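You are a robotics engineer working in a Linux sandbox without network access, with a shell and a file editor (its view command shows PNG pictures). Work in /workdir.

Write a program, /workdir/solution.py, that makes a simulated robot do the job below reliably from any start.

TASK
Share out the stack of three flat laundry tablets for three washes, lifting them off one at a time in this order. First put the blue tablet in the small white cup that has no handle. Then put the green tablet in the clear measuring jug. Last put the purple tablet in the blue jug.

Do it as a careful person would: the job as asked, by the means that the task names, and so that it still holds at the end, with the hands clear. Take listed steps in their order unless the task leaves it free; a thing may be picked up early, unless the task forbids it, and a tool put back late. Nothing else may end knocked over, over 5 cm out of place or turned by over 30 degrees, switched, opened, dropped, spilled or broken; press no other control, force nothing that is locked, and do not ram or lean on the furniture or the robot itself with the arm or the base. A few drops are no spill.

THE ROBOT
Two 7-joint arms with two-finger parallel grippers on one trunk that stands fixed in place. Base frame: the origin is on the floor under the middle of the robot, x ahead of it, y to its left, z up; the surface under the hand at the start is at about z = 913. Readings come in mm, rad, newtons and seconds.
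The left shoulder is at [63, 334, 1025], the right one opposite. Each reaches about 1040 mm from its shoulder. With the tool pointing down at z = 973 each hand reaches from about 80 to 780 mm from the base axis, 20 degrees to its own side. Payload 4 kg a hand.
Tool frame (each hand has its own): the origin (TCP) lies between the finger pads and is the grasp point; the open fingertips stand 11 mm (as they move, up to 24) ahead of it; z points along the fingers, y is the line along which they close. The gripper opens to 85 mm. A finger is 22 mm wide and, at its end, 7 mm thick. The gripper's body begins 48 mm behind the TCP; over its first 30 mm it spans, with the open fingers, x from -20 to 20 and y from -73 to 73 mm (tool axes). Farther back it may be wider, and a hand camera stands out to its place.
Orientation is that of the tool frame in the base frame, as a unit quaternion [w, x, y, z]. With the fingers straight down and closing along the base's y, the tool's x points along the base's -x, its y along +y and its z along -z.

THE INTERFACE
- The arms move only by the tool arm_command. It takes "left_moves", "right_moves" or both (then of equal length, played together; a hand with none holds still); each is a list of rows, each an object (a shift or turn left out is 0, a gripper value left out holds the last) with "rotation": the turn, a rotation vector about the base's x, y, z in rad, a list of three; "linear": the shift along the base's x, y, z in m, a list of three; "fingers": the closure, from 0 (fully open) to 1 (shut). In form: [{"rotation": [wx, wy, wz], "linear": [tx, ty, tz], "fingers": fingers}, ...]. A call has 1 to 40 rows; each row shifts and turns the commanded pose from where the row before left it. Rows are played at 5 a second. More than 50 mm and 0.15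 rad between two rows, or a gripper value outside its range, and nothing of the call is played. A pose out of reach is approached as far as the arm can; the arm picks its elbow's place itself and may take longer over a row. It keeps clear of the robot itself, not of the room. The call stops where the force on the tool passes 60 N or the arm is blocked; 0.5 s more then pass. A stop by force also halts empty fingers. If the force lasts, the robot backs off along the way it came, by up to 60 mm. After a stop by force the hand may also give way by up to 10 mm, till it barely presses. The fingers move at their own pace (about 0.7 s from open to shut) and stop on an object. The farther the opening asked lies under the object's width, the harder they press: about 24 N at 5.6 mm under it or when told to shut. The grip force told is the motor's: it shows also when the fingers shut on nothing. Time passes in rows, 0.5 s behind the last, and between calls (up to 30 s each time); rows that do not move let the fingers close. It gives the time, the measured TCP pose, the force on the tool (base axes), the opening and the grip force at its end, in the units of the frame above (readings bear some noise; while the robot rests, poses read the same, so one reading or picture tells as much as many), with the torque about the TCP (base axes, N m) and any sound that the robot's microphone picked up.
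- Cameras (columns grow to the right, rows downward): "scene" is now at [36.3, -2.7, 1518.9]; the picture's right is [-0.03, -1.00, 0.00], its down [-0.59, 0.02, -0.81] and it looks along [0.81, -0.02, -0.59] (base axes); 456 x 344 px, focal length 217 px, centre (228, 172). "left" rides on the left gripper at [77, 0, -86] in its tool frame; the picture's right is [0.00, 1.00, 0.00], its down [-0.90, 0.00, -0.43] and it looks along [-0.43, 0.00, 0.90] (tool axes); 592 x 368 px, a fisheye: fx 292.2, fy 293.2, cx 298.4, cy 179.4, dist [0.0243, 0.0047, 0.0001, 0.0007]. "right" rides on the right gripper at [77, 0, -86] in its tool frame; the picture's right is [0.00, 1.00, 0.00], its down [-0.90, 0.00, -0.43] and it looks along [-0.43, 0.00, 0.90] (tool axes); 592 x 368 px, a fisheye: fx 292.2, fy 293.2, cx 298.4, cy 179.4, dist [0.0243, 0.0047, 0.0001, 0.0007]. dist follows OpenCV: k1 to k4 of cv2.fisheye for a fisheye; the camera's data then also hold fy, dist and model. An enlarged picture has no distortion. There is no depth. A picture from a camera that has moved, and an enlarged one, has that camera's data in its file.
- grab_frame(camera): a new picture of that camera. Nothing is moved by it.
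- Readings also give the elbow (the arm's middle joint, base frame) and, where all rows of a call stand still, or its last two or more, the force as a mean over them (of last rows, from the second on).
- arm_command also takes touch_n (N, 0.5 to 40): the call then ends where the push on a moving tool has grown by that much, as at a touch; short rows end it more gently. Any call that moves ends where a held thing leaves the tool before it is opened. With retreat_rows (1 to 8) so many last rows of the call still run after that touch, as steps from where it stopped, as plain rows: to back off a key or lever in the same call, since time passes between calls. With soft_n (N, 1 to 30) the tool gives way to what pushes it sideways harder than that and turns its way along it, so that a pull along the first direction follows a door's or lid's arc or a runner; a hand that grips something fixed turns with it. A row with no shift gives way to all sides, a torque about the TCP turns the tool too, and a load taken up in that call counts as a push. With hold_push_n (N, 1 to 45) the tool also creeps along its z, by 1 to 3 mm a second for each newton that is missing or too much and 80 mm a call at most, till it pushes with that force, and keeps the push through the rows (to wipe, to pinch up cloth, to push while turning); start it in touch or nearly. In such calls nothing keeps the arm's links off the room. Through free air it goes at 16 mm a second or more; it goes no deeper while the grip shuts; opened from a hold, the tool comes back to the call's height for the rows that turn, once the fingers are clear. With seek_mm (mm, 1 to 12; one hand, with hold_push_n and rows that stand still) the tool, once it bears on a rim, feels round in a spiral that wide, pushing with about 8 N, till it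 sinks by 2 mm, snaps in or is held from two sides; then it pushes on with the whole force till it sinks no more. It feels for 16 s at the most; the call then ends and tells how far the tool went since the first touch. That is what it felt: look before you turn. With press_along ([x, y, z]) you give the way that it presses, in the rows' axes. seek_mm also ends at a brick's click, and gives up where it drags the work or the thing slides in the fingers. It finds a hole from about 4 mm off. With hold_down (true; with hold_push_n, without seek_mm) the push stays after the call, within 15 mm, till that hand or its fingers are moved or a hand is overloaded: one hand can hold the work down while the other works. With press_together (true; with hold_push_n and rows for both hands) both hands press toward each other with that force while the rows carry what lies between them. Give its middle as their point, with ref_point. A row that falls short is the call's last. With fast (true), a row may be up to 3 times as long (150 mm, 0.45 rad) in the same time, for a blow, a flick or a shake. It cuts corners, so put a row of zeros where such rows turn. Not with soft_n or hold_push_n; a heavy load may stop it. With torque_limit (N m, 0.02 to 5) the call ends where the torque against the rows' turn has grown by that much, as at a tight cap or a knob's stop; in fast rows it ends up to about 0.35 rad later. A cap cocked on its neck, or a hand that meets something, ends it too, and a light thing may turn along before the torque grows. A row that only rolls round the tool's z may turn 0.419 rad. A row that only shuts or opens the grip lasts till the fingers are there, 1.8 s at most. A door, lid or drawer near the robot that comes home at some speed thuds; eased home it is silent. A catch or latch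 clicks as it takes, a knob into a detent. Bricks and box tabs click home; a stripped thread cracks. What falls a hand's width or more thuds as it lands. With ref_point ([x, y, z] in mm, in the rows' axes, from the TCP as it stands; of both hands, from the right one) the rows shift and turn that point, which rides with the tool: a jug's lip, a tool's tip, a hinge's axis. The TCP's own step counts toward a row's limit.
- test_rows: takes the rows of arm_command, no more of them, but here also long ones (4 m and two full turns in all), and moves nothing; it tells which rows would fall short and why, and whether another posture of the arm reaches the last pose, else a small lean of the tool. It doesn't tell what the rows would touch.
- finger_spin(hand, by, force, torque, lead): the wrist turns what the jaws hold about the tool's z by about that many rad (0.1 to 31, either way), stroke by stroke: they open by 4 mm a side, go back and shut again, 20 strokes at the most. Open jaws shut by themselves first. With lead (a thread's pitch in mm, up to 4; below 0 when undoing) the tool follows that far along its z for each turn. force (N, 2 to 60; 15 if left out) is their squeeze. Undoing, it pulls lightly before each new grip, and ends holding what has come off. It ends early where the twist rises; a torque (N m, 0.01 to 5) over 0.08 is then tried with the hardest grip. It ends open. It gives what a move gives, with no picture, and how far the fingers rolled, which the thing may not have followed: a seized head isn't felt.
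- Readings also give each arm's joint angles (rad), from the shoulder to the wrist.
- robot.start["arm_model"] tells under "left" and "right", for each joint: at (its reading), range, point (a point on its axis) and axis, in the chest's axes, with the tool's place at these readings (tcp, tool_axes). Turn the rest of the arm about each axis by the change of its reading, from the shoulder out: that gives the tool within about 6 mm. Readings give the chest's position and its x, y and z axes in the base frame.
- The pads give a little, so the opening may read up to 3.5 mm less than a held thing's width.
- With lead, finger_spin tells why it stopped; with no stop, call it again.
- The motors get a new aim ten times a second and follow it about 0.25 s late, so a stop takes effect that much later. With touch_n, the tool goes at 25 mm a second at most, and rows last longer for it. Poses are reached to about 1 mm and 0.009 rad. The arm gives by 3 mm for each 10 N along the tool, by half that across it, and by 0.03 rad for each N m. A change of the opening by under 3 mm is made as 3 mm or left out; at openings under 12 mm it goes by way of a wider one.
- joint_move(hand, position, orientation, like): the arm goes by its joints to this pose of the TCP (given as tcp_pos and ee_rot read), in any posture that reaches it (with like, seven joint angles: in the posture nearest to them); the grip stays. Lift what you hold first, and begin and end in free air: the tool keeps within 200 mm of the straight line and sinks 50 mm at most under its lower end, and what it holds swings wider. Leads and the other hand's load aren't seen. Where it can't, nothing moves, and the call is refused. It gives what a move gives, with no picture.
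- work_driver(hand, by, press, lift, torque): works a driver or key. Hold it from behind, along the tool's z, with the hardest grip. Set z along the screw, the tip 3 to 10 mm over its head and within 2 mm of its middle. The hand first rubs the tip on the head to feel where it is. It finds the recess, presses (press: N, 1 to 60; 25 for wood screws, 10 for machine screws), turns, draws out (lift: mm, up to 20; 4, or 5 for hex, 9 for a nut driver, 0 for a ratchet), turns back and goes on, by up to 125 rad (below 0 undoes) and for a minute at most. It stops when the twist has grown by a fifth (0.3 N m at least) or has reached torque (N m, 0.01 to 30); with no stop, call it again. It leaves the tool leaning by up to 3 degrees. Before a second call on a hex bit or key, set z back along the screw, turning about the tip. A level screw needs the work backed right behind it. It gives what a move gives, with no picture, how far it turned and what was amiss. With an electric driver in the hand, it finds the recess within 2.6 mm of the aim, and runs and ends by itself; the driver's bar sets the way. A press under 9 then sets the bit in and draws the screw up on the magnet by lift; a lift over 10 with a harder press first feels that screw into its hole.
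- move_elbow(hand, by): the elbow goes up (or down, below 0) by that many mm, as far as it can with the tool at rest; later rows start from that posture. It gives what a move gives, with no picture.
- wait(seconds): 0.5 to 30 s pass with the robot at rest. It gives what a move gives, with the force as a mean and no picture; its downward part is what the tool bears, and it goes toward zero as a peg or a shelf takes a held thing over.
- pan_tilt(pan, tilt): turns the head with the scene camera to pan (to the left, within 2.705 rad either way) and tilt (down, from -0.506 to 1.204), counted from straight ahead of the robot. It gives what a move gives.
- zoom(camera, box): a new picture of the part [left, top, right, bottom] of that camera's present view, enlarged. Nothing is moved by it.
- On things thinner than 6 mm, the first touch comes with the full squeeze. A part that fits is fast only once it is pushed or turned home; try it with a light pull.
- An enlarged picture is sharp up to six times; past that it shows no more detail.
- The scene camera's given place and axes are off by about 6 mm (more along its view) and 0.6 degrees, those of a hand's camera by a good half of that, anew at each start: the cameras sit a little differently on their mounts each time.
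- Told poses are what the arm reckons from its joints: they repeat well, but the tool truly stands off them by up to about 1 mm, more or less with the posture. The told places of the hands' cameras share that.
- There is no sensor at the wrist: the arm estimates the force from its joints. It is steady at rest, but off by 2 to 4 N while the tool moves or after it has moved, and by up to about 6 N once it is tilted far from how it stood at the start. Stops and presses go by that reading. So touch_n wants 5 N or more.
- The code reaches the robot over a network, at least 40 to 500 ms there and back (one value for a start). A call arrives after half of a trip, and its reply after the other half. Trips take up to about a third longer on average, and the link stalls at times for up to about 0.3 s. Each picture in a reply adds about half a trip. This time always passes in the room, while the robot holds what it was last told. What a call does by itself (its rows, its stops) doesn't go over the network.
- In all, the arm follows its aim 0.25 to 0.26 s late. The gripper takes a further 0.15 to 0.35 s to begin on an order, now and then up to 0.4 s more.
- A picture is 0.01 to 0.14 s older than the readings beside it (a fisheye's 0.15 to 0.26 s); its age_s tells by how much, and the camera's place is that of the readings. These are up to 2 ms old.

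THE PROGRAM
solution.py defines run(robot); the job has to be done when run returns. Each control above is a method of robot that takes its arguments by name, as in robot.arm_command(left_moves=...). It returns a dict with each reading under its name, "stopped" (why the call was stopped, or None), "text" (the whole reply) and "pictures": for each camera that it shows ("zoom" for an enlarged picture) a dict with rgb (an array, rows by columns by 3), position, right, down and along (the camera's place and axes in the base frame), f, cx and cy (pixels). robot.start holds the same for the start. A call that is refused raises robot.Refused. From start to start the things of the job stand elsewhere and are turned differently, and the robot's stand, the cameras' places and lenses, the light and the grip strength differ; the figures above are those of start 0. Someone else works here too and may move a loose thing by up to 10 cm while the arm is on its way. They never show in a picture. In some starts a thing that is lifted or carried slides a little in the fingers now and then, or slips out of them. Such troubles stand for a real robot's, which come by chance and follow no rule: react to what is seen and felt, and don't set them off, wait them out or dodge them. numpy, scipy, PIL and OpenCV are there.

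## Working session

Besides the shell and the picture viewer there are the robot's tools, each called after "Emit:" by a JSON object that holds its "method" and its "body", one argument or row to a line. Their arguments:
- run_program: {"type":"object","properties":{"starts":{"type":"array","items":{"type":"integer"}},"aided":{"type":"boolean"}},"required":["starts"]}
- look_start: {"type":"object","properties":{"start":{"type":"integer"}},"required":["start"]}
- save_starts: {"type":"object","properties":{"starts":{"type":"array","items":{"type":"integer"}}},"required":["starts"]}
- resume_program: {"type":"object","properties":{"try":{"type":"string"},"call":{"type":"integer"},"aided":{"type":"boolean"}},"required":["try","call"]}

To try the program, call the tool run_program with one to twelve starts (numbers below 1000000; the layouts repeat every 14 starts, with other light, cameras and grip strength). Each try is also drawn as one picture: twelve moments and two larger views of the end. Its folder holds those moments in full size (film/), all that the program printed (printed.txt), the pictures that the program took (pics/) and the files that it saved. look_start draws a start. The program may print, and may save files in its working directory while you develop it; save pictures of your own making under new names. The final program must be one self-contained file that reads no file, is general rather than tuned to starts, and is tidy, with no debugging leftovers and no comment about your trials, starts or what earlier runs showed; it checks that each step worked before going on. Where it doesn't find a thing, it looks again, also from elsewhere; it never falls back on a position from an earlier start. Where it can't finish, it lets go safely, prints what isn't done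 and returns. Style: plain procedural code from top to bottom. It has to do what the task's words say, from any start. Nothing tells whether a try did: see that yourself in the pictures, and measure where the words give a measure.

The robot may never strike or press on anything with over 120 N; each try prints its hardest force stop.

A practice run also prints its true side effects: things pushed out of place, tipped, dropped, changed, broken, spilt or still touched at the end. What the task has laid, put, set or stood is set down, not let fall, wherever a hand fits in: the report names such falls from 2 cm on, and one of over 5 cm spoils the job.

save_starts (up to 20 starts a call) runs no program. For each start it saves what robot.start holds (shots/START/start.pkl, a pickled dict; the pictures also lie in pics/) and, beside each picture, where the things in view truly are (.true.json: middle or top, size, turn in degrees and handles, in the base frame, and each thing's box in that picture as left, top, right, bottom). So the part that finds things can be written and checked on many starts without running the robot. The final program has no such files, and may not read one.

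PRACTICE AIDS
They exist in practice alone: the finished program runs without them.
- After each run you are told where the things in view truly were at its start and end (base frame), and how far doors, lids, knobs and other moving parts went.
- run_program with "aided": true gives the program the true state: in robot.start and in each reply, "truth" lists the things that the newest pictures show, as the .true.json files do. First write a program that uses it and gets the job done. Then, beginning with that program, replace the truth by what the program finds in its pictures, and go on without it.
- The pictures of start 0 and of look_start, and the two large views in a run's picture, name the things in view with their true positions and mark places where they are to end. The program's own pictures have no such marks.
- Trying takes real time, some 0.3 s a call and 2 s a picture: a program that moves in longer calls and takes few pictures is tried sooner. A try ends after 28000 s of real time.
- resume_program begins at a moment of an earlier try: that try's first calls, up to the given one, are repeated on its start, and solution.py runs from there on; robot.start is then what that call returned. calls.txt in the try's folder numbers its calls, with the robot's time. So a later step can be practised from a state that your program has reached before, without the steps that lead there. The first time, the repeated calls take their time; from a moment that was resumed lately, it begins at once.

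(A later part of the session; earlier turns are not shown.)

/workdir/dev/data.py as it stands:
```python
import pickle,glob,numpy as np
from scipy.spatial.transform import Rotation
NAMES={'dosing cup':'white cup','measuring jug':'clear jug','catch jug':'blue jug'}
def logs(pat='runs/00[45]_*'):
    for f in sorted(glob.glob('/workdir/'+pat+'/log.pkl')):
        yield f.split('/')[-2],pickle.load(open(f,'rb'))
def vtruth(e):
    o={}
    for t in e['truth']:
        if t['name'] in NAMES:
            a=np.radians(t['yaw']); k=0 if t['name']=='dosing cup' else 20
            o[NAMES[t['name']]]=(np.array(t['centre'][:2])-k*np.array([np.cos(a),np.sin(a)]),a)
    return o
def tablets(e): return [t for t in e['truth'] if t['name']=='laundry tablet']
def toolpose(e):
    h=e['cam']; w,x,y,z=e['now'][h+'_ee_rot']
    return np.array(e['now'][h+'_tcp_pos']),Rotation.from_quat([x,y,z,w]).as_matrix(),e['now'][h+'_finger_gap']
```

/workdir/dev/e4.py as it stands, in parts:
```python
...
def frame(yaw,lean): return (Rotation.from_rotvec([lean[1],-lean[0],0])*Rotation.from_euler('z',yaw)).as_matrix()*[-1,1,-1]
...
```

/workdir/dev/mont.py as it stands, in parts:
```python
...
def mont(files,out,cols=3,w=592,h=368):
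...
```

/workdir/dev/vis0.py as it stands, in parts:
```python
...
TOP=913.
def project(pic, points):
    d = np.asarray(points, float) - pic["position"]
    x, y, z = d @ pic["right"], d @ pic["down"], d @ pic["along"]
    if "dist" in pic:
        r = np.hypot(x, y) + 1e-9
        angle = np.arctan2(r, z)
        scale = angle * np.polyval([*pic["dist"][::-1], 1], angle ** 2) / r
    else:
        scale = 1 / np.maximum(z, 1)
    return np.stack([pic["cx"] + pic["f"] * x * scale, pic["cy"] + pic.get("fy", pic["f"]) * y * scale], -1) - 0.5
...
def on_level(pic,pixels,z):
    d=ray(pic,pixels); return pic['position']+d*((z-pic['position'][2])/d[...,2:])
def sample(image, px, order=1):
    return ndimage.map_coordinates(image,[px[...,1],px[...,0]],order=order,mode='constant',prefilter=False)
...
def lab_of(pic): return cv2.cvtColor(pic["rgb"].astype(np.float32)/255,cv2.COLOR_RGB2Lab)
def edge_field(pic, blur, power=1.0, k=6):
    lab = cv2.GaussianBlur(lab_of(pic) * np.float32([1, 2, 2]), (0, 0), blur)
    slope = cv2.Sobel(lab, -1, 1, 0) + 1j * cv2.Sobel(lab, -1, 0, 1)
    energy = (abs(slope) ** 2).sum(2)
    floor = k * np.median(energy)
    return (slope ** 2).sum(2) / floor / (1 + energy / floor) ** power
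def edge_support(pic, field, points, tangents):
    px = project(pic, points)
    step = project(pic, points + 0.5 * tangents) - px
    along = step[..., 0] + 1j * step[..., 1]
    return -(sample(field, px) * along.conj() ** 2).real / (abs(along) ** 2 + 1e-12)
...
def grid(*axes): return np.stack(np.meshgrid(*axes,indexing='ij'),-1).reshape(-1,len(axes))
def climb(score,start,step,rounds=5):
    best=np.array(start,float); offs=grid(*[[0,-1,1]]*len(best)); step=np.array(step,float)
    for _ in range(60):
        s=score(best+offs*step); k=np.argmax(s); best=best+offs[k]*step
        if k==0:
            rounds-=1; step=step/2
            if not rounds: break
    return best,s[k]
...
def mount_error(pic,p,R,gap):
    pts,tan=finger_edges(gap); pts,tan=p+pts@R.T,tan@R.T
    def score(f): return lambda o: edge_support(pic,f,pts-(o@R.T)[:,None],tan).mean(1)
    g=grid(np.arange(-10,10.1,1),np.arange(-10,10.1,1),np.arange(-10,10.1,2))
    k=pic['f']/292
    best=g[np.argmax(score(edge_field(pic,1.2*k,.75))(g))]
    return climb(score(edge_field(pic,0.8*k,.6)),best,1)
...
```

```bash
cd /workdir; cat > /tmp/e.py <<'E'
import sys,json,glob; sys.path.insert(0,'dev')
from data import *; from vis0 import *
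rows=[]
for d in sorted(glob.glob('shots/*')):
    S=pickle.load(open(d+'/start.pkl','rb'))
    for cam,pic in S['pictures'].items():
        T=json.load(open(f'{d}/pics/000_{cam}.true.json')); T=T['things'] if isinstance(T,dict) and 'things' in T else T
        ts=[t for t in T if t['name']=='laundry tablet' and t['centre'][2]>938]
        if not ts: continue
        lab=lab_of(pic); px=project(pic,np.array(ts[0]['centre'])+[0,0,5]).round().astype(int)
        w=lab[max(0,px[1]-7):px[1]+8,max(0,px[0]-7):px[0]+8].reshape(-1,3)
        if len(w)<100: continue
        b=np.median(w[np.argsort(w[:,2])[:15]],0)
        rows.append([cam=='scene',b[0],np.hypot(b[1],b[2]),np.degrees(np.arctan2(b[2],b[1]))%360,np.median(lab[...,1]),np.median(lab[...,2])])
r=np.array(rows); r=r[(r[:,3]>200)&(r[:,2]>6)]; print(len(rows),len(r))
for s in (1,0): print(np.percentile(r[r[:,0]==s][:,1:],[0,5,50,95,100],axis=0).round(1))
st=[]
for n,L in logs('runs/00[456]_*'):
    for e in L:
        if e['tag'][:-1] in('hover','low','around'):
            k=int(e['tag'][-1]); ts=[t for t in tablets(e) if t['tilt']==0 and np.linalg.norm(np.array(t['centre'][:2])-toolpose(e)[0][:2])<8]
            if not ts: continue
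            t=max(ts,key=lambda t:t['centre'][2]); lab=lab_of(e['pic']); P=np.array(t['centre'])+[0,0,5]+grid([-5,0,5],[-3,0,3],[0])
            b=np.median(np.stack([sample(lab[...,i],project(e['pic'],P)) for i in range(3)],-1),0)
            st.append([k,b[0],np.hypot(b[1],b[2]),np.degrees(np.arctan2(b[2],b[1]))%360])
st=np.array(st)
for k in range(3): print(k,np.percentile(st[st[:,0]==k][:,1:],[0,5,50,95,100],axis=0).round(1).T)
E
python3 /tmp/e.py
```

```text
162 161
[[ 2.860e+01  1.620e+01  2.646e+02 -1.000e-01 -9.000e-01]
 [ 4.300e+01  2.070e+01  2.673e+02  1.000e-01  5.000e-01]
 [ 5.950e+01  2.650e+01  2.726e+02  2.100e+00  6.100e+00]
 [ 6.820e+01  3.250e+01  2.785e+02  4.200e+00  1.060e+01]
 [ 7.860e+01  3.700e+01  2.822e+02  5.500e+00  1.200e+01]]
[[ 3.440e+01  6.800e+00  2.608e+02 -1.800e+00  9.000e-01]
 [ 4.650e+01  1.860e+01  2.624e+02  1.000e-01  2.800e+00]
 [ 6.470e+01  2.570e+01  2.699e+02  2.400e+00  6.800e+00]
 [ 7.530e+01  3.290e+01  2.779e+02  5.000e+00  1.270e+01]
 [ 8.020e+01  3.580e+01  2.815e+02  6.000e+00  1.450e+01]]
0 [[ 18.2  21.3  32.8  70.1  73.1]
 [ 14.6  17.9  25.2  31.7  34.8]
 [263.6 267.2 277.6 281.  282.4]]
1 [[ 26.   28.1  38.3  74.2  77.2]
 [ 19.   20.3  25.3  32.1  35.5]
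 [134.  134.9 140.3 146.3 150.4]]
2 [[ 26.6  27.4  35.5  68.7  72.5]
 [ 19.1  22.3  26.8  33.3  34.5]
 [305.4 308.8 312.9 320.5 320.9]]
```

```bash
cd /workdir; cat > dev/vis1.py <<'E'
from vis0 import *
HALF=np.array([20,15,5.5])
HUES={'blue':272,'green':141,'purple':313}
LAYER={'colour':(np.array([19.2,14.3,1.8]),3.5),'white':(np.array([19.7,14.7,3.3]),2.0)}
def likeness(pic,face):
    light,a,b=cv2.split(cv2.GaussianBlur(lab_of(pic),(0,0),0.7))
    chroma=np.hypot(a,b)
    if face=='white': return 1.5*np.log(light+10)-2*chroma/(light+10)
    off=abs((np.degrees(np.arctan2(b,a))-HUES[face]+180)%360-180)
    return np.clip((chroma-5)/10,0,1)*np.clip((25-off)/8,0,1)
def tablet_frames(poses):
    x,y,yaw,roll,pitch,level=poses.T
    axes=Rotation.from_euler('ZYX',np.c_[yaw,pitch,roll]).as_matrix()
    return np.c_[x,y,TOP+11*level+abs(axes[:,2])@HALF],axes
EDGE=np.array([np.roll([t,u,v],k) for k in range(3) for t in np.linspace(-.75,.75,(7,5,1)[k]) for u in(-1,1) for v in(-1,1)])
ACROSS=np.trunc(EDGE); ALONG=1-abs(ACROSS)
def tablet_score(pic,like,field,face,poses,parts=False):
    half,rise=LAYER['white' if face=='white' else 'colour']
    centre,axes=tablet_frames(poses); centre=centre+rise*axes[:,:,2]
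    eye=np.einsum('ni,nij->nj',pic['position']-centre,axes)
    rim=(ACROSS*eye[:,None]>half).sum(2)==1
    pts=centre[:,None]+(EDGE*half)@axes.transpose(0,2,1)
    edge=edge_support(pic,field,pts,ALONG@axes.transpose(0,2,1))
    mid=project(pic,centre)[:,None]; out=project(pic,pts)-mid
    inner,deep,outer=(sample(like,mid+k*out) for k in(.8,.4,1.25))
    contrast=np.clip(np.minimum(inner,deep)-outer,-1,1)
    if parts: return (edge*rim).sum(1)/rim.sum(1),(contrast*rim).sum(1)/rim.sum(1)
    return ((edge+contrast)*rim).sum(1)/rim.sum(1)/2
E
cat > /tmp/f.py <<'E'
import sys,time; sys.path.insert(0,'dev')
from data import *; from vis1 import *
cal=pickle.load(open('/tmp/cal.pkl','rb'))
res=[]
for n,L in logs('runs/00[456]_*'):
    for e in L:
        if e['tag'][:-1] in('hover','low','around'):
            k=int(e['tag'][-1]); p,R,gap=toolpose(e)
            ts=[t for t in tablets(e) if np.linalg.norm(np.array(t['centre'][:2])-p[:2])<12]
            if not ts: continue
            t=max(ts,key=lambda t:t['centre'][2]); pic=dict(e['pic'])
            if (n,e['cam']) not in cal:
                o,s=mount_error(pic,p,R,gap); cal[n,e['cam']]=R.T@(pic['position']+R@o-p)-[77,0,-86.5]
            pic['position']=p+R@(np.array([77,0,-86.5])+cal[n,e['cam']])
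            face='white' if t['tilt']==180 else list(HUES)[k]
            like=likeness(pic,face); field=edge_field(pic,0.8,float(sys.argv[1]),float(sys.argv[2]))
            lv=round((t['centre'][2]-918.5)/11); out=[]
            for l in (lv-1,lv,lv+1):
                xy=on_level(pic,project(pic,np.array(t['centre'])+[0,0,5]),924+11*l)[:2]
                f=lambda q: tablet_score(pic,like,field,face,np.c_[q,np.tile([0,0,l],(len(q),1))])
                out.append(climb(f,[*xy,np.radians(t['yaw'])],[1,1,.05],4))
            b,s=out[1]; d=(np.append(b[:2]-t['centre'][:2],0))@R
            pe,pc=tablet_score(pic,like,field,face,np.array([[*b,0,0,lv]]),True)
            res.append((e['tag'][:-1],face=='white',d[0],d[1],np.degrees(b[2])-t['yaw'],s,s-out[0][1],s-out[2][1],pe[0],pc[0]))
pickle.dump(cal,open('/tmp/cal.pkl','wb'))
np.set_printoptions(suppress=True,linewidth=150)
for tag in('hover','low','around'):
    for w in(False,True):
        r=np.array([x[2:] for x in res if x[0]==tag and x[1]==w]); print(tag,w,len(r)); print(np.percentile(r,[0,50,100],axis=0).round(2))
E
python3 /tmp/f.py 1.0 6; python3 /tmp/f.py 1.0 30
```

```text
hover False 56
[[-3.13 -2.5  -1.79  0.95 -0.02  0.    0.89  1.  ]
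 [-1.19  0.    0.    0.97 -0.    0.02  0.94  1.  ]
 [ 3.09  3.15  2.86  0.98  0.    0.08  0.96  1.  ]]
hover True 2
[[-1.15 -0.12 -0.    0.94 -0.02  0.05  0.89  0.98]
 [-0.32  0.24  0.54  0.94 -0.02  0.06  0.89  0.99]
 [ 0.5   0.61  1.07  0.95 -0.02  0.06  0.89  1.  ]]
low False 53
[[-3.24 -1.89 -1.79  0.9  -0.05  0.08  0.8   1.  ]
 [-1.68 -0.01 -0.36  0.97  0.02  0.17  0.94  1.  ]
 [ 0.73  1.37  1.79  0.99  0.17  0.27  0.98  1.  ]]
low True 2
[[ 0.84 -0.28 -1.43  0.72 -0.13  0.18  0.65  0.79]
 [ 1.63  0.03 -0.54  0.76 -0.12  0.22  0.7   0.81]
 [ 2.42  0.35  0.36  0.8  -0.1   0.25  0.75  0.84]]
around False 53
[[-3.34 -1.35 -1.43  0.91 -0.01  0.27  0.88  0.87]
 [-1.83  0.02  0.    0.97  0.11  0.37  0.95  1.  ]
 [ 0.64  1.15  1.79  0.99  0.18  0.45  0.98  1.  ]]
around True 2
[[ 0.39  0.22 -0.36  0.5  -0.12  0.04  0.45  0.54]
 [ 2.44  0.28 -0.36  0.59 -0.11  0.1   0.51  0.68]
 [ 4.49  0.34 -0.36  0.69 -0.1   0.16  0.57  0.81]]
hover False 56
[[-3.5  -2.63 -1.43  0.9  -0.02  0.01  0.8   1.  ]
 [-1.2   0.    0.    0.94 -0.    0.04  0.88  1.  ]
 [ 3.14  3.03  2.15  0.96  0.01  0.12  0.92  1.  ]]
hover True 2
[[-1.03 -0.08 -0.36  0.89 -0.02  0.08  0.79  0.98]
 [-0.07  0.26  0.36  0.89 -0.02  0.08  0.8   0.99]
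 [ 0.89  0.59  1.07  0.9  -0.02  0.09  0.8   1.  ]]
low False 53
[[-3.24 -1.89 -1.43  0.81 -0.08  0.09  0.63  1.  ]
 [-1.81  0.01 -0.36  0.93  0.04  0.23  0.86  1.  ]
 [ 0.61  1.15  1.07  0.97  0.15  0.3   0.94  1.  ]]
low True 2
[[ 0.44 -0.28 -1.07  0.65 -0.13  0.23  0.51  0.78]
 [ 1.43 -0.06 -0.18  0.67 -0.11  0.25  0.52  0.81]
 [ 2.42  0.15  0.72  0.69 -0.1   0.26  0.53  0.84]]
around False 53
[[-3.21 -1.36 -1.07  0.86  0.06  0.32  0.75  0.87]
 [-1.89 -0.01  0.    0.93  0.14  0.4   0.87  1.  ]
 [-0.13  1.15  1.07  0.97  0.2   0.5   0.95  1.  ]]
around True 2
[[ 0.85 -0.1  -1.79  0.42 -0.15  0.04  0.3   0.54]
 [ 1.06  0.08  0.18  0.49 -0.1   0.07  0.32  0.65]
 [ 1.27  0.25  2.15  0.56 -0.04  0.09  0.35  0.77]]
```

```bash
cd /workdir; cat > /tmp/a.py <<'E'
import sys; sys.path.insert(0,'dev')
from data import *; from mont import mont; from vis1 import *
cal=pickle.load(open('/tmp/cal.pkl','rb'))
ims=[]
for n,L in list(logs('runs/006_start101'))+list(logs('runs/005_start[27]')):
    for e in L:
        if e['tag'] in('low0','around1','lowzoom0','lowzoom2') and len(ims)<12:
            p,R,gap=toolpose(e); pic=dict(e['pic']); pic['position']=p+R@(np.array([77,0,-86.5])+cal[n,e['cam']])
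            ts=[t for t in tablets(e) if np.linalg.norm(np.array(t['centre'][:2])-p[:2])<12]
            if not ts: continue
            if ts[0]['tilt']==0 and '101' in n and len(ims)>0: continue
            t=max(ts,key=lambda t:t['centre'][2]); c=project(pic,np.array(t['centre'])).astype(int); w=int(70*pic['f']/292); w=min(w,c[0],c[1])
            im=pic['rgb'][c[1]-w:c[1]+w,c[0]-w:c[0]+w,::-1]; s=440/(2*w); im=cv2.resize(im,None,fx=s,fy=s,interpolation=cv2.INTER_CUBIC)
            half,rise=LAYER['white' if t['tilt'] else 'colour']; A=Rotation.from_euler('z',t['yaw'],degrees=True).as_matrix()
            for q in project(pic,np.array(t['centre'])+[0,0,rise]+(EDGE*half)@A.T): cv2.circle(im,tuple(((q-c+w+.5)*s).astype(int)),1,(0,0,255),-1)
            ims.append(im)
mont(ims,'view/a.png',4,440,440)
E
python3 /tmp/a.py
```

```text
(no output)
```

View /workdir/view/a.png

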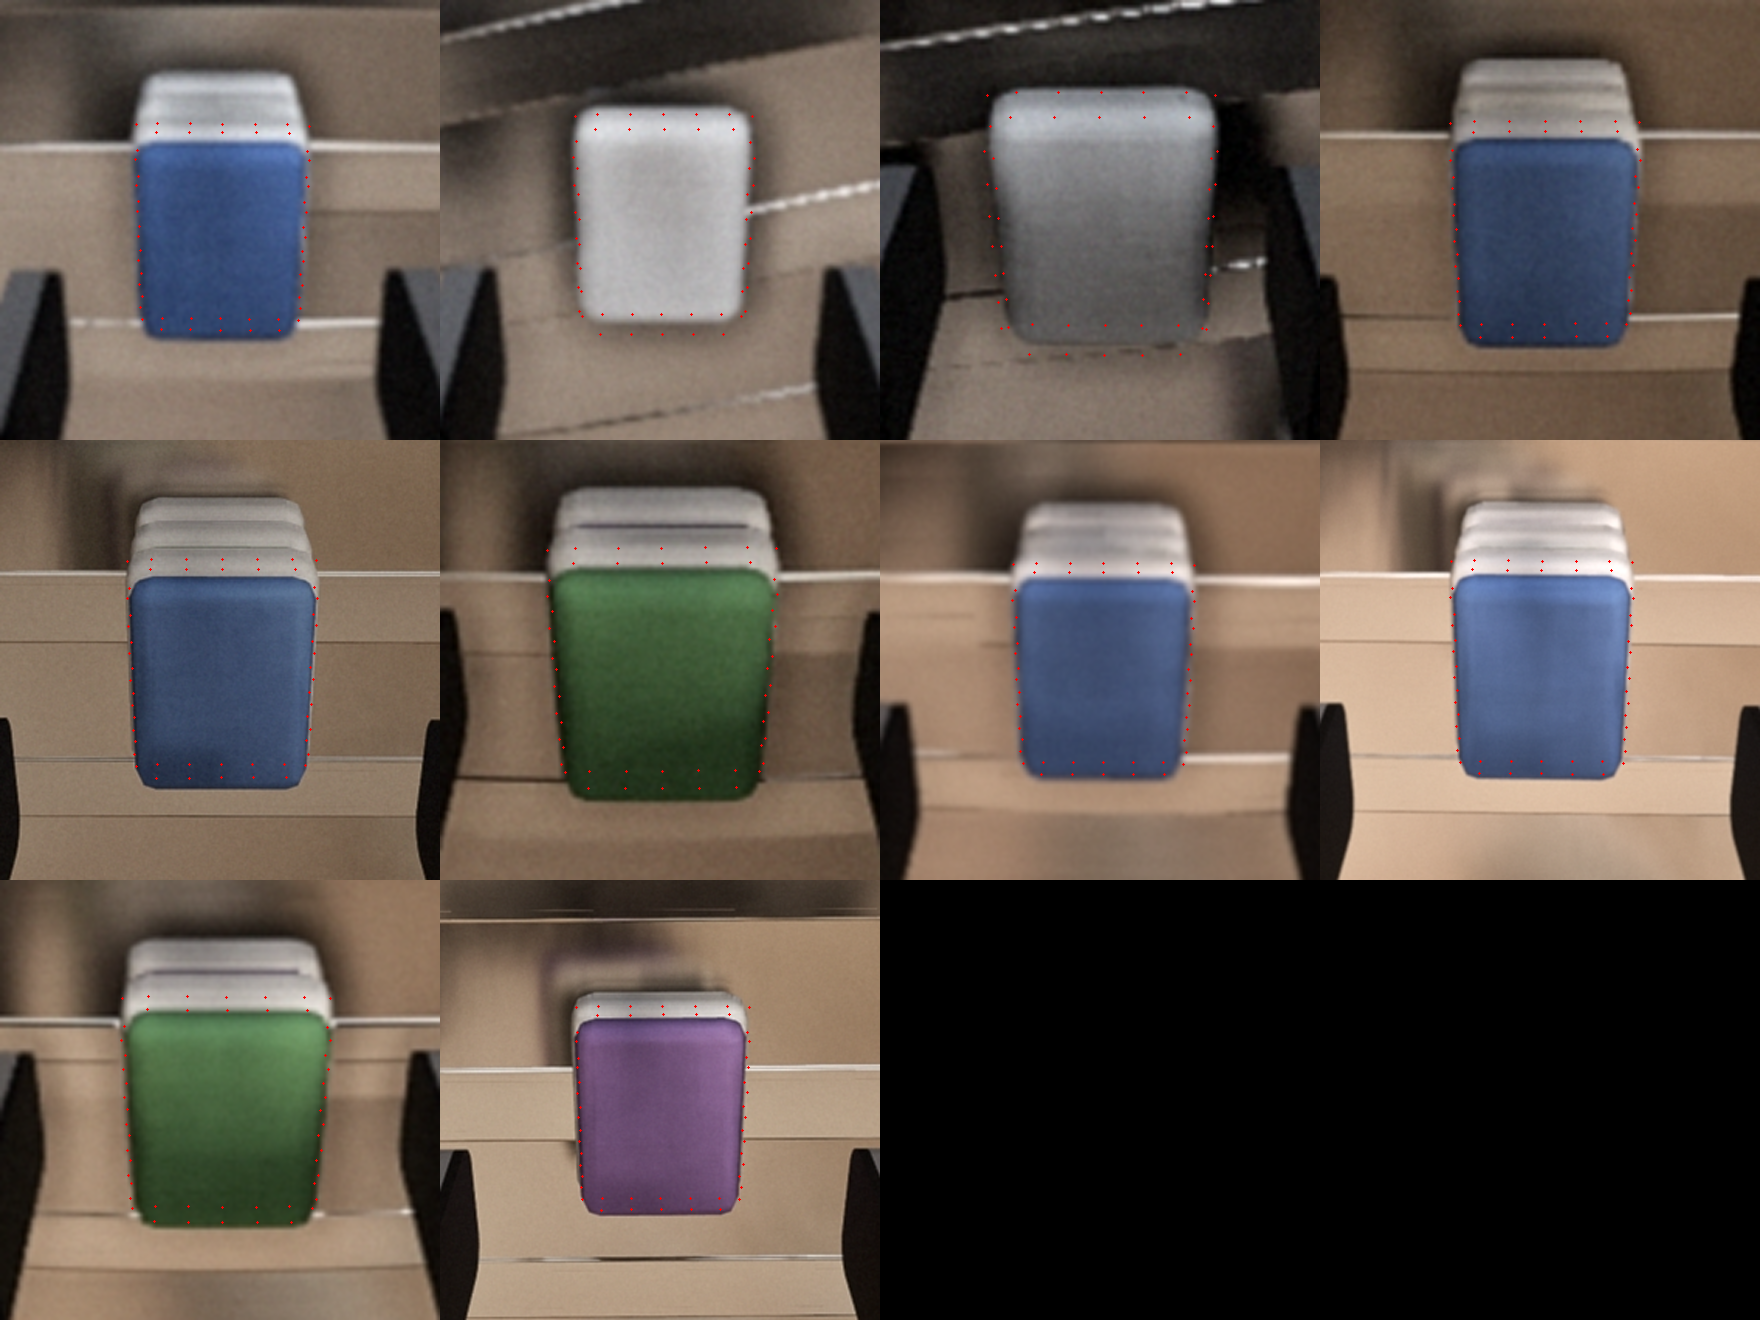

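```bash
cd /workdir; cat > /tmp/g.py <<'E'
import sys,time; sys.path.insert(0,'dev')
from data import *; from vis1 import *; import vis1
cal=pickle.load(open('/tmp/cal.pkl','rb'))
res=[]
for n,L in logs('runs/00[456]_*'):
    for e in L:
        if e['tag'][:-1] in('hover','low','around','lowzoom','zoom'):
            k=int(e['tag'][-1]); pic=dict(e['pic'])
            if e['cam']=='scene':
                ts=[t for t in tablets(e) if np.linalg.norm(project(pic,np.array(t['centre']))-[228,172])<25]
                if not ts: continue
            else:
                p,R,gap=toolpose(e)
                ts=[t for t in tablets(e) if np.linalg.norm(np.array(t['centre'][:2])-p[:2])<12]
                if not ts: continue
                pic['position']=p+R@(np.array([77,0,-86.5])+cal[n,e['cam']])
            t=max(ts,key=lambda t:t['centre'][2])
            face='white' if t['tilt']==180 else list(HUES)[k]; key='white' if face=='white' else 'colour'
            like=likeness(pic,face); field=edge_field(pic,0.8,1,30); fine=edge_field(pic,0.8,0.6,30)
            lv=round((t['centre'][2]-918.5)/11)
            vis1.LAYER[key]=(np.array([19,14,1.]),4) if key=='colour' else (np.array([19,14.3,2.]),2)
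            f=lambda q: tablet_score(pic,like,field,face,np.c_[q,np.tile([0,0,lv],(len(q),1))])
            g=grid(np.arange(-15,16,1.5),np.arange(-15,16,1.5),[0])+[*t['centre'][:2],np.radians(t['yaw'])]
            b,_=climb(f,g[np.argmax(f(g))],[1,1,.05],4)
            def h(Q):
                o=[]
                for q in Q:
                    vis1.LAYER[key]=(np.array([q[2],q[3],vis1.LAYER[key][0][2]]),vis1.LAYER[key][1]); o.append(tablet_score(pic,like,fine,face,np.array([[q[0],q[1],b[2],0,0,lv]]),True)[0][0])
                return np.array(o)
            q,s=climb(h,[*b[:2],19,14],[.5,.5,.5,.5],3)
            res.append((e['tag'][:-1],face=='white',q[2],q[3],s))
np.set_printoptions(suppress=True,linewidth=150)
for tag in('zoom','hover','low','lowzoom','around'):
    for w in(False,True):
        r=np.array([x[2:] for x in res if x[0]==tag and x[1]==w])
        if len(r): print(tag,w,len(r),np.percentile(r,[0,10,50,90,100],axis=0).round(2).T.tolist())
E
time python3 /tmp/g.py
```

```text
zoom False 11 [[18.5, 18.62, 18.88, 19.38, 19.62], [13.5, 13.62, 13.75, 14.12, 14.12], [2.35, 2.8, 3.09, 4.51, 5.43]]
zoom True 2 [[18.38, 18.52, 19.12, 19.73, 19.88], [14.25, 14.25, 14.25, 14.25, 14.25], [1.97, 1.99, 2.09, 2.2, 2.22]]
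hover False 56 [[18.0, 18.5, 18.75, 19.0, 19.25], [13.75, 14.0, 14.12, 14.38, 14.5], [1.85, 2.08, 2.53, 3.14, 3.54]]
hover True 2 [[19.25, 19.27, 19.38, 19.48, 19.5], [14.38, 14.39, 14.44, 14.49, 14.5], [1.98, 1.99, 2.06, 2.13, 2.14]]
low False 53 [[18.62, 18.88, 19.12, 19.38, 19.75], [13.88, 13.88, 14.0, 14.23, 14.38], [1.66, 2.06, 2.6, 3.43, 3.68]]
low True 2 [[19.12, 19.16, 19.31, 19.46, 19.5], [14.12, 14.15, 14.25, 14.35, 14.38], [1.43, 1.44, 1.46, 1.48, 1.48]]
lowzoom False 25 [[18.88, 18.92, 19.12, 19.25, 19.25], [13.88, 14.0, 14.12, 14.12, 14.25], [2.44, 2.85, 3.47, 4.45, 5.1]]
around False 53 [[19.0, 19.0, 19.25, 19.5, 19.62], [13.88, 13.9, 14.12, 14.12, 14.25], [1.67, 2.02, 2.62, 3.46, 3.87]]
around True 2 [[18.88, 18.91, 19.06, 19.21, 19.25], [14.0, 14.0, 14.0, 14.0, 14.0], [0.75, 0.79, 0.93, 1.07, 1.11]]
real	0m31.756s
user	0m31.900s
sys	0m0.382s
```

```bash
cd /workdir; cat > dev/head.py <<'E'
"""Share out a stack of three laundry tablets into a cup and two jugs.

Lengths are in mm and angles in rad, in the robot's base frame. Things are found by
laying their known shapes over the pictures: roughly with the head camera, then exactly
with the camera of the hand that works on them.
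"""
from types import SimpleNamespace

import cv2
import numpy as np
from scipy import ndimage
from scipy.spatial.transform import Rotation

STEPS = [("blue", "white cup"), ("green", "clear jug"), ("purple", "blue jug")]
TRIES = 8

COUNTER = 913.0
CARRY_LEVEL = COUNTER + 172                 # fingertips above the vessels and the taps
HIGH_LEVEL = COUNTER + 317                  # fingertips above all that stands on the counter
WORK_AREA = np.array([[290.0, -600.0], [920.0, 600.0]])

# Radius at the rim, radius at the foot, height and how far the handle stands out.
VESSELS = {"white cup": (37.0, 33.5, 118.0, 0.0),
           "clear jug": (44.0, 38.0, 110.0, 42.0),
           "blue jug": (49.3, 42.5, 120.0, 42.0)}

# A tablet is a coloured layer on a white one. Its z axis points out of the face in view.
TABLET = np.array([40.0, 30.0, 11.0])
HUES = {"blue": 272, "green": 141, "purple": 313}
# Ways to rest, as roll, pitch and tablets beneath: flat, leaning or on an edge.
RESTS = np.array([[0, 0, level] for level in range(3)]
                 + [[*tilt, 0] for angle in np.radians([20, 35, 50, 70, 90])
                    for tilt in ((angle, 0), (0, angle))])

SIDE = {"left": 1, "right": -1}
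FULL_GAP = 85.3
FINGERTIP = 23.5                            # ahead of the TCP, closed on a tablet
WRIST = 333.0                               # behind the fingertips
REACH = 712.0                               # from the shoulder to the wrist
CAMERA = np.array([77.0, 0.0, -110.0])      # from the fingertips, in tool axes


class Unfinished(Exception):
    """The job cannot be carried on; the message says why."""


# ---------------------------------------------------------------- geometry and search

def heading(angle):
    return np.stack([np.cos(angle), np.sin(angle)], -1)


def distance(a, b):
    """Level distance between points."""
    return np.linalg.norm(np.asarray(a)[..., :2] - np.asarray(b)[..., :2], axis=-1)


def grid(*axes):
    return np.stack(np.meshgrid(*axes, indexing="ij"), -1).reshape(-1, len(axes))


def patch(area, step):
    """Points that cover a rectangle given by two corners, in rows and columns."""
    xs, ys = (np.arange(low, high + step / 2, step) for low, high in np.transpose(area))
    return grid(xs, ys).reshape(len(xs), len(ys), 2)


def square(point, half):
    return np.asarray(point)[:2] + [[-half], [half]]


def peaks(points, scores, spacing, least, count):
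    """The best points of a patch that are also the best within some cells of themselves."""
    found = (scores == ndimage.maximum_filter(scores, 2 * spacing + 1)) & (scores > least)
    return points[found][np.argsort(-scores[found])[:count]]


def climb(score, starts, step):
    """From the best of some parameter sets, go uphill in ever smaller steps."""
    best = starts[np.argmax(score(starts))]
    moves = grid(*[[0, -size, size] if size else [0.0] for size in step])
    for scale in (1, 0.5, 0.25, 0.125):
        for _ in range(10):
            scores = score(best + scale * moves)
            best = best + scale * moves[np.argmax(scores)]
            if np.argmax(scores) == 0:
                break
    return best, scores.max()


# ---------------------------------------------------------------- pictures

def project(pic, points):
    """Pixels at which points appear."""
    offset = points - pic["position"]
    x, y, z = offset @ pic["right"], offset @ pic["down"], offset @ pic["along"]
    if "dist" in pic:
        radius = np.hypot(x, y) + 1e-9
        angle = np.arctan2(radius, z)
        scale = angle * np.polyval([*pic["dist"][::-1], 1], angle ** 2) / radius
    else:
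        scale = 1 / np.maximum(z, 1)
    return np.stack([pic["cx"] + pic["f"] * x * scale,
                     pic["cy"] + pic.get("fy", pic["f"]) * y * scale], -1) - 0.5


def sample(image, pixels, outside=0.0):
    return ndimage.map_coordinates(image, [pixels[..., 1], pixels[..., 0]], order=1, cval=outside)


def lab_colours(pic, blur):
    lab = cv2.cvtColor(pic["rgb"].astype(np.float32) / 255, cv2.COLOR_RGB2Lab)
    return cv2.GaussianBlur(lab, (0, 0), blur)


def likeness(pic, colour):
    """How well each pixel suits a colour; white is told only against its surroundings."""
    light, a, b = cv2.split(lab_colours(pic, 0.7))
    chroma = np.hypot(a, b)
    if colour == "white":
        return 1.5 * np.log(light + 10) - 2 * chroma / (light + 10)
    off_hue = abs((np.degrees(np.arctan2(b, a)) - HUES[colour] + 180) % 360 - 180)
    vivid = (chroma - 2 - 0.07 * light) / (4 + 0.1 * light)
    return np.clip(vivid, 0, 1) * np.clip((25 - off_hue) / 8, 0, 1)


def edge_field(pic, blur, damping):
    """Edges as complex numbers of twice their direction; full damping caps them at one."""
    lab = lab_colours(pic, blur) * np.float32([1, 2, 2])
    slope = cv2.Sobel(lab, -1, 1, 0) + 1j * cv2.Sobel(lab, -1, 0, 1)
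    energy = (abs(slope) ** 2).sum(2)
    grain = 6 * np.median(energy) + 1e-3
    return (slope ** 2).sum(2) / grain / (1 + energy / grain) ** damping


def edge_support(pic, field, points, tangents):
    """How clearly the picture has an edge at each point that runs along its tangent."""
    pixels = project(pic, points)
    along = (project(pic, points + 0.5 * tangents) - pixels) @ [1, 1j]
    return -(sample(field, pixels) * along.conj() ** 2).real / (abs(along) ** 2 + 1e-12)


def lines(ends, count):
    """Points and tangents along straight lines, each given by its two ends."""
    span = ends[..., 1, :] - ends[..., 0, :]
    points = ends[..., :1, :] + np.linspace(0, 1, count)[:, None] * span[..., None, :]
    tangents = np.repeat(span / np.linalg.norm(span, axis=-1, keepdims=True), count, -2)
    return points.reshape(tangents.shape), tangents


def mount_error(pic, tcp, axes, gap):
    """How far a hand camera sits off its told place, in tool axes, from its own fingers."""
    y = gap / 2
    z = np.sqrt(57.5 ** 2 - (y - 5.7) ** 2) - 33.2
    pad = np.array([[[-8, y, z], [7, y, z]],
                    [[-11, y, z - 4], [-11, y, z - 20]],
                    [[-11, y, z - 20], [-11, y, z - 35]],
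                    [[10.6, y + 1, z - 1.5], [10.6, y + 6, z - 1.5]],
                    [[11, y + 1.3, z - 4], [11, y + 1.3, z - 35]]])
    points, tangents = lines(tcp + np.concatenate([pad, pad * [1, -1, 1]]) @ axes.T, 8)

    def score(field):
        return lambda errors: edge_support(
            pic, field, points - (errors @ axes.T)[:, None], tangents).mean(1)

    span = np.arange(-10.0, 11)
    rough, _ = climb(score(edge_field(pic, 1.2, 0.75)), grid(span, span, span[::2]), [0, 0, 0])
    return climb(score(edge_field(pic, 0.8, 0.6)), rough[None], [1, 1, 1])


# ---------------------------------------------------------------- vessels in a picture

def vessel_score(pic, field, name, places):
    """Edge support for the rim, the near foot and the sides of a vessel at each place."""
    rim, foot, height, _ = VESSELS[name]
    taper = (rim - foot) / height
    to_eye = (pic["position"][:2] - places) @ [1, 1j]
    width = foot + taper * (pic["position"][2] - COUNTER)
    flank = np.arccos(np.minimum(width / (abs(to_eye) + 1e-9), 1))[:, None]
    angle = (np.angle(to_eye)[:, None] + np.r_[np.arange(32) * np.pi / 16, np.zeros(26)]
             + flank * np.r_[np.zeros(32), np.linspace(-0.9, 0.9, 10), np.repeat([1, -1], 8)])
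    rise = height * np.r_[np.ones(32), np.zeros(10), np.tile(np.linspace(0.08, 0.92, 8), 2)]
    flat = np.zeros_like(angle)
    points = np.dstack([places[:, None] + (foot + taper * rise)[:, None] * heading(angle),
                        flat + COUNTER + rise])
    tangents = np.dstack([heading(angle + np.pi / 2), flat])
    tangents[:, 42:] = np.dstack([taper * heading(angle), flat + 1])[:, 42:]
    return edge_support(pic, field, points, tangents).mean(1)


def fit_vessel(pic, name, places):
    """The place of a vessel's axis, sought among the given ones, and how well it fits."""
    rough, fine = edge_field(pic, 2.0, 1), edge_field(pic, 0.9, 1)
    starts = places[np.argsort(-vessel_score(pic, rough, name, places))[:60]]
    return climb(lambda at: vessel_score(pic, fine, name, at), starts, [1.5, 1.5])


def handle_direction(pic, name, place):
    """The level direction in which a jug's handle stands out."""
    rim, _, height, out = VESSELS[name]
    directions = heading(np.radians(np.arange(0, 360, 3)))
    bars = np.array([[[rim + 6, height - 17], [rim + out - 12, height - 17]],
                     [[rim + out - 6, height - 28], [rim + out - 8, 32]]])
    ends = np.concatenate([place + bars[..., :1] * directions[:, None, None],
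                           np.tile(COUNTER + bars[..., 1:], (len(directions), 1, 1, 1))], -1)
    points, tangents = lines(ends, 8)
    aside = np.cross(tangents, points - pic["position"])
    aside *= 4.5 / np.linalg.norm(aside, axis=-1, keepdims=True)
    field = edge_field(pic, 1.0, 0.8)
    support = sum(edge_support(pic, field, points + sign * aside, tangents) for sign in (1, -1))
    return directions[np.argmax(support.mean(1))]


def vessel_spots(pic):
    """Places in the work area where something like a vessel stands."""
    places = patch(WORK_AREA, 5)
    field = edge_field(pic, 1.5, 1)
    scores = np.max([[vessel_score(pic, field, name, row) for row in places]
                     for name in VESSELS], 0)
    return peaks(places, scores, 10, 0.25, 5)


# ---------------------------------------------------------------- tablets in a picture

def tablet_frames(poses):
    """Centres and axes of tablets with poses x, y, yaw, roll, pitch, tablets beneath."""
    axes = Rotation.from_euler("ZYX", poses[:, [2, 4, 3]]).as_matrix()
    height = COUNTER + TABLET[2] * poses[:, 5] + abs(axes[:, 2]) @ TABLET / 2
    return np.c_[poses[:, :2], height], axes


def face_match(pic, like, field, colour, poses):
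    """For each pose, the colour contrast and the edge support round the layer in view."""
    half, rise = ([19.2, 14.2, 2.0], 2.0) if colour == "white" else ([19.1, 14.1, 1.0], 4.0)
    edges = np.array([np.roll(point, axis) for axis, count in enumerate((7, 5))
                      for point in grid(np.linspace(-0.75, 0.75, count), [-1, 1], [-1, 1])])
    faces = np.trunc(edges)
    centres, axes = tablet_frames(poses)
    centres, to_base = centres + rise * axes[:, :, 2], axes.transpose(0, 2, 1)
    eye = (pic["position"] - centres)[:, None] @ axes
    outline = (faces * eye > half).sum(2) == 1
    weights = outline / outline.sum(1, keepdims=True)

    spokes, tangents = (edges * half) @ to_base, (1 - abs(faces)) @ to_base
    points = centres[:, None] + spokes
    outward = np.cross(tangents, points - pic["position"])
    outward *= (np.sign((outward * spokes).sum(2)) / np.linalg.norm(outward, axis=2))[..., None]
    inner, deep, outer = (sample(like, project(pic, at), np.nan) for at in (
        points - 0.2 * spokes, points - 0.6 * spokes, points + 3 * outward))
    contrast = np.clip(np.nan_to_num(np.minimum(inner, deep) - outer), -1, 1)
    mean = (weights * contrast).sum(1)
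    spread = np.sqrt((weights * (contrast - mean[:, None]) ** 2).sum(1))
    return mean - spread / 2, (weights * edge_support(pic, field, points, tangents)).sum(1)


def fit_tablet(pic, colour, spot):
    """The tablet that best explains a patch of a colour seen at a spot."""
    like, field = likeness(pic, colour), edge_field(pic, 0.8, 0.6)

    def score(poses):
        contrast, edges = face_match(pic, like, field, colour, poses)
        return contrast + 0.5 * np.log1p(np.maximum(edges, 0)) + 0.1 * ~poses[:, 3:5].any(1)

    sight = spot - pic["position"]
    shifts = grid([-3, 0, 3], [-3, 0, 3], np.radians(np.arange(0, 360, 12)))
    fits = []
    for rest in RESTS:
        poses = np.c_[shifts, np.tile(rest, (len(shifts), 1))]
        centres, axes = tablet_frames(poses)
        face = centres + 3 * axes[:, :, 2]
        poses[:, :2] = (spot + sight * (face[:, 2:] - spot[2]) / sight[2]
                        + 2 * centres - face)[:, :2]
        fits.append(climb(score, poses, [1, 1, 0.06, 0, 0, 0]))
    pose = max(fits, key=lambda fit: fit[1])[0][None]
    (centre,), (axes,) = tablet_frames(pose)
    (contrast,), (edges,) = face_match(pic, like, field, colour, pose)
    return SimpleNamespace(colour=colour, centre=centre, axes=axes, pose=pose[0], edges=edges, quality=contrast)


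def tablet_spots(pic, colour, area):
    """Points at a tablet's height where a patch of its size and a colour is seen."""
    places = patch(area + [[-40], [40]], 2)
    points = np.dstack([places, np.full(places.shape[:2], COUNTER + TABLET[2])])
    pixels = project(pic, points)
    like = likeness(pic, colour)
    plan = sample(like, pixels, np.median(like))
    core = cv2.GaussianBlur(plan, (0, 0), 4)
    ring = np.zeros((37, 37), np.uint8)
    ring = cv2.circle(ring, (18, 18), 17, 1)
    around = ndimage.percentile_filter(plan, 65, footprint=ring)
    scores = core - around
    return peaks(points[20:-20, 20:-20], scores[20:-20, 20:-20], 10, 0.3 if colour == "white" else 0.12, 3)
E
cat > /tmp/h.py <<'E'
import sys,time; sys.path.insert(0,'dev')
from data import *; from head import *
for n,L in logs('runs/006_*'):
    for e,name in zip([e for e in L if e['tag']=='vzoom'],VESSELS):
        pic=e['pic']; vt=vtruth(L[0])[name]; o=[]
        for m in VESSELS:
            b,s=fit_vessel(pic,m,patch(square(vt[0],25),2.5).reshape(-1,2)); o.append('%.2f'%s)
            if m==name: B=b
        d=handle_direction(pic,name,B) if name!='white cup' else heading(vt[1])
        print(n,name,o,(B-vt[0]).round(),np.degrees(np.angle((d@[1,1j])*np.exp(-1j*vt[1]))).round())
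t=time.time()
for n,L in logs('runs/00[456]_*'):
    vt=vtruth([e for e in L if e['tag']=='survey'][0]); o=[]
    for e in L:
        if e['tag']=='tile':
            pic=e['pic']; f=edge_field(pic,1.5,1)
            for s in vessel_spots(pic):
                m=min(vt,key=lambda k:distance(vt[k][0],s)); d=distance(vt[m][0],s); sc=max(vessel_score(pic,f,k,s[None])[0] for k in VESSELS)
                o.append('%s%.2f'%(m[0].upper() if d<25 else '_' if d>100 else '~',sc))
                if d<25 and m!='white cup':
                    b,_=fit_vessel(pic,m,patch(square(s,25),2.5).reshape(-1,2)); o[-1]+='(%d)'%np.degrees(np.angle((handle_direction(pic,m,b)@[1,1j])*np.exp(-1j*vt[m][1])))
            o.append('|')
    print(n,*o)
print(time.time()-t)
E
python3 /tmp/h.py
```

```text
006_start100 white cup ['0.74', '0.31', '0.24'] [1. 4.] 0.0
006_start100 clear jug ['0.29', '0.62', '0.23'] [1. 2.] 2.0
006_start100 blue jug ['0.35', '0.36', '0.84'] [7. 6.] -3.0
006_start101 white cup ['0.75', '0.31', '0.28'] [-14.   7.] 0.0
006_start101 clear jug ['0.33', '0.54', '0.22'] [-11.  13.] 3.0
006_start101 blue jug ['0.32', '0.33', '0.78'] [-11.   8.] 13.0
006_start102 white cup ['0.84', '0.42', '0.35'] [ 7. -9.] 0.0
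006_start102 clear jug ['0.30', '0.60', '0.36'] [  7. -12.] -1.0
006_start102 blue jug ['0.37', '0.38', '0.87'] [  9. -16.] 1.0
006_start103 white cup ['0.80', '0.36', '0.32'] [-6. -2.] 0.0
006_start103 clear jug ['0.41', '0.74', '0.29'] [-3.  3.] -3.0
006_start103 blue jug ['0.48', '0.52', '0.92'] [3. 1.] 3.0
004_start0 W0.59 C0.43(-1) _0.37 B0.36(177) ~0.34 | B0.75(-135) C0.52(1) ~0.38 _0.29 _0.28 |
004_start10 W0.70 _0.33 _0.30 ~0.30 ~0.29 | B0.85(0) C0.57(0) W0.44 _0.37 _0.33 |
004_start11 C0.51(-141) W0.51 B0.42(132) _0.37 _0.33 | B0.77(-177) C0.49(0) W0.34 _0.31 _0.27 |
004_start12 W0.55 C0.38(0) _0.31 _0.26 ~0.25 | B0.85(6) C0.44(0) _0.26 _0.26 _0.25 |
005_start1 W0.69 C0.42(-3) _0.35 _0.32 ~0.28 | B0.78(1) C0.52(-3) _0.29 ~0.29 _0.27 |
005_start13 W0.72 B0.54(-33) C0.43(0) _0.32 _0.32 | B0.80(-3) C0.55(0) W0.48 ~0.31 _0.30 |
005_start2 W0.70 C0.58(-1) _0.34 _0.33 _0.29 | B0.83(-3) W0.80 C0.35(82) ~0.27 _0.27 |
005_start3 B0.75(1) W0.60 C0.50(0) ~0.37 _0.32 | B0.80(1) C0.62(0) _0.33 ~0.33 _0.28 |
005_start4 W0.76 C0.48(-1) _0.34 B0.31(-26) _0.30 | B0.84(24) W0.74 C0.56(-1) ~0.33 ~0.32 |
005_start5 W0.59 C0.51(0) _0.33 _0.30 _0.29 | B0.84(0) C0.59(-144) ~0.27 |
005_start6 W0.72 _0.35 _0.33 _0.26 ~0.26 | B0.83(-6) C0.74(-1) _0.28 ~0.26 ~0.26 |
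005_start7 W0.60 C0.56(2) _0.33 ~0.33 _0.31 | B0.81(-1) C0.66(2) W0.62 ~0.37 ~0.34 |
005_start8 W0.73 C0.45(110) B0.43(4) _0.37 _0.35 | B0.82(1) W0.62 C0.52(-117) ~0.35 ~0.31 |
005_start9 W0.63 C0.56(0) _0.36 _0.36 _0.30 | B0.88(0) C0.64(0) _0.27 |
006_start100 W0.61 C0.51(2) _0.32 _0.31 _0.28 | B0.81(-3) W0.69 C0.29(116) _0.27 _0.25 |
006_start101 B0.73(-13) W0.60 C0.47(3) ~0.37 _0.33 | B0.76(-13) C0.54(3) _0.34 ~0.34 |
006_start102 W0.79 C0.50(-1) ~0.32 _0.31 _0.30 | W0.84 B0.84(24) C0.59(-1) ~0.32 ~0.32 |
006_start103 W0.61 C0.52(-140) _0.34 _0.34 _0.29 | B0.84(3) C0.59(-140) _0.27 ~0.27 |
47.30682921409607
```

```bash
cd /workdir; cat > /tmp/a.py <<'E'
import sys; sys.path.insert(0,'dev')
from data import *; from mont import mont; from head import *
ims=[]
for n,L in logs('runs/006_*'):
    for e,name in list(zip([e for e in L if e['tag']=='vzoom'],VESSELS))[1:]:
        pic=e['pic']; vt=vtruth(L[0])[name]
        b,s=fit_vessel(pic,name,patch(square(vt[0],25),2.5).reshape(-1,2))
        im=cv2.resize(pic['rgb'][:,56:400,::-1],None,fx=1.4,fy=1.4,interpolation=cv2.INTER_CUBIC); rim,_,height,out=VESSELS[name]
        bars = np.array([[[rim + 6, height - 17], [rim + out - 12, height - 17]],[[rim + out - 6, height - 28], [rim + out - 8, 32]]])
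        ends=np.concatenate([b+bars[...,:1]*heading(vt[1]),COUNTER+bars[...,1:]],-1)
        for q in project(pic,lines(ends,8)[0]): cv2.circle(im,tuple(((q-[56,0]+.5)*1.4).astype(int)),1,(0,0,255),-1)
        ims.append(im)
mont(ims,'view/a.png',4,482,482)
E
python3 /tmp/a.py
```

```text
(no output)
```

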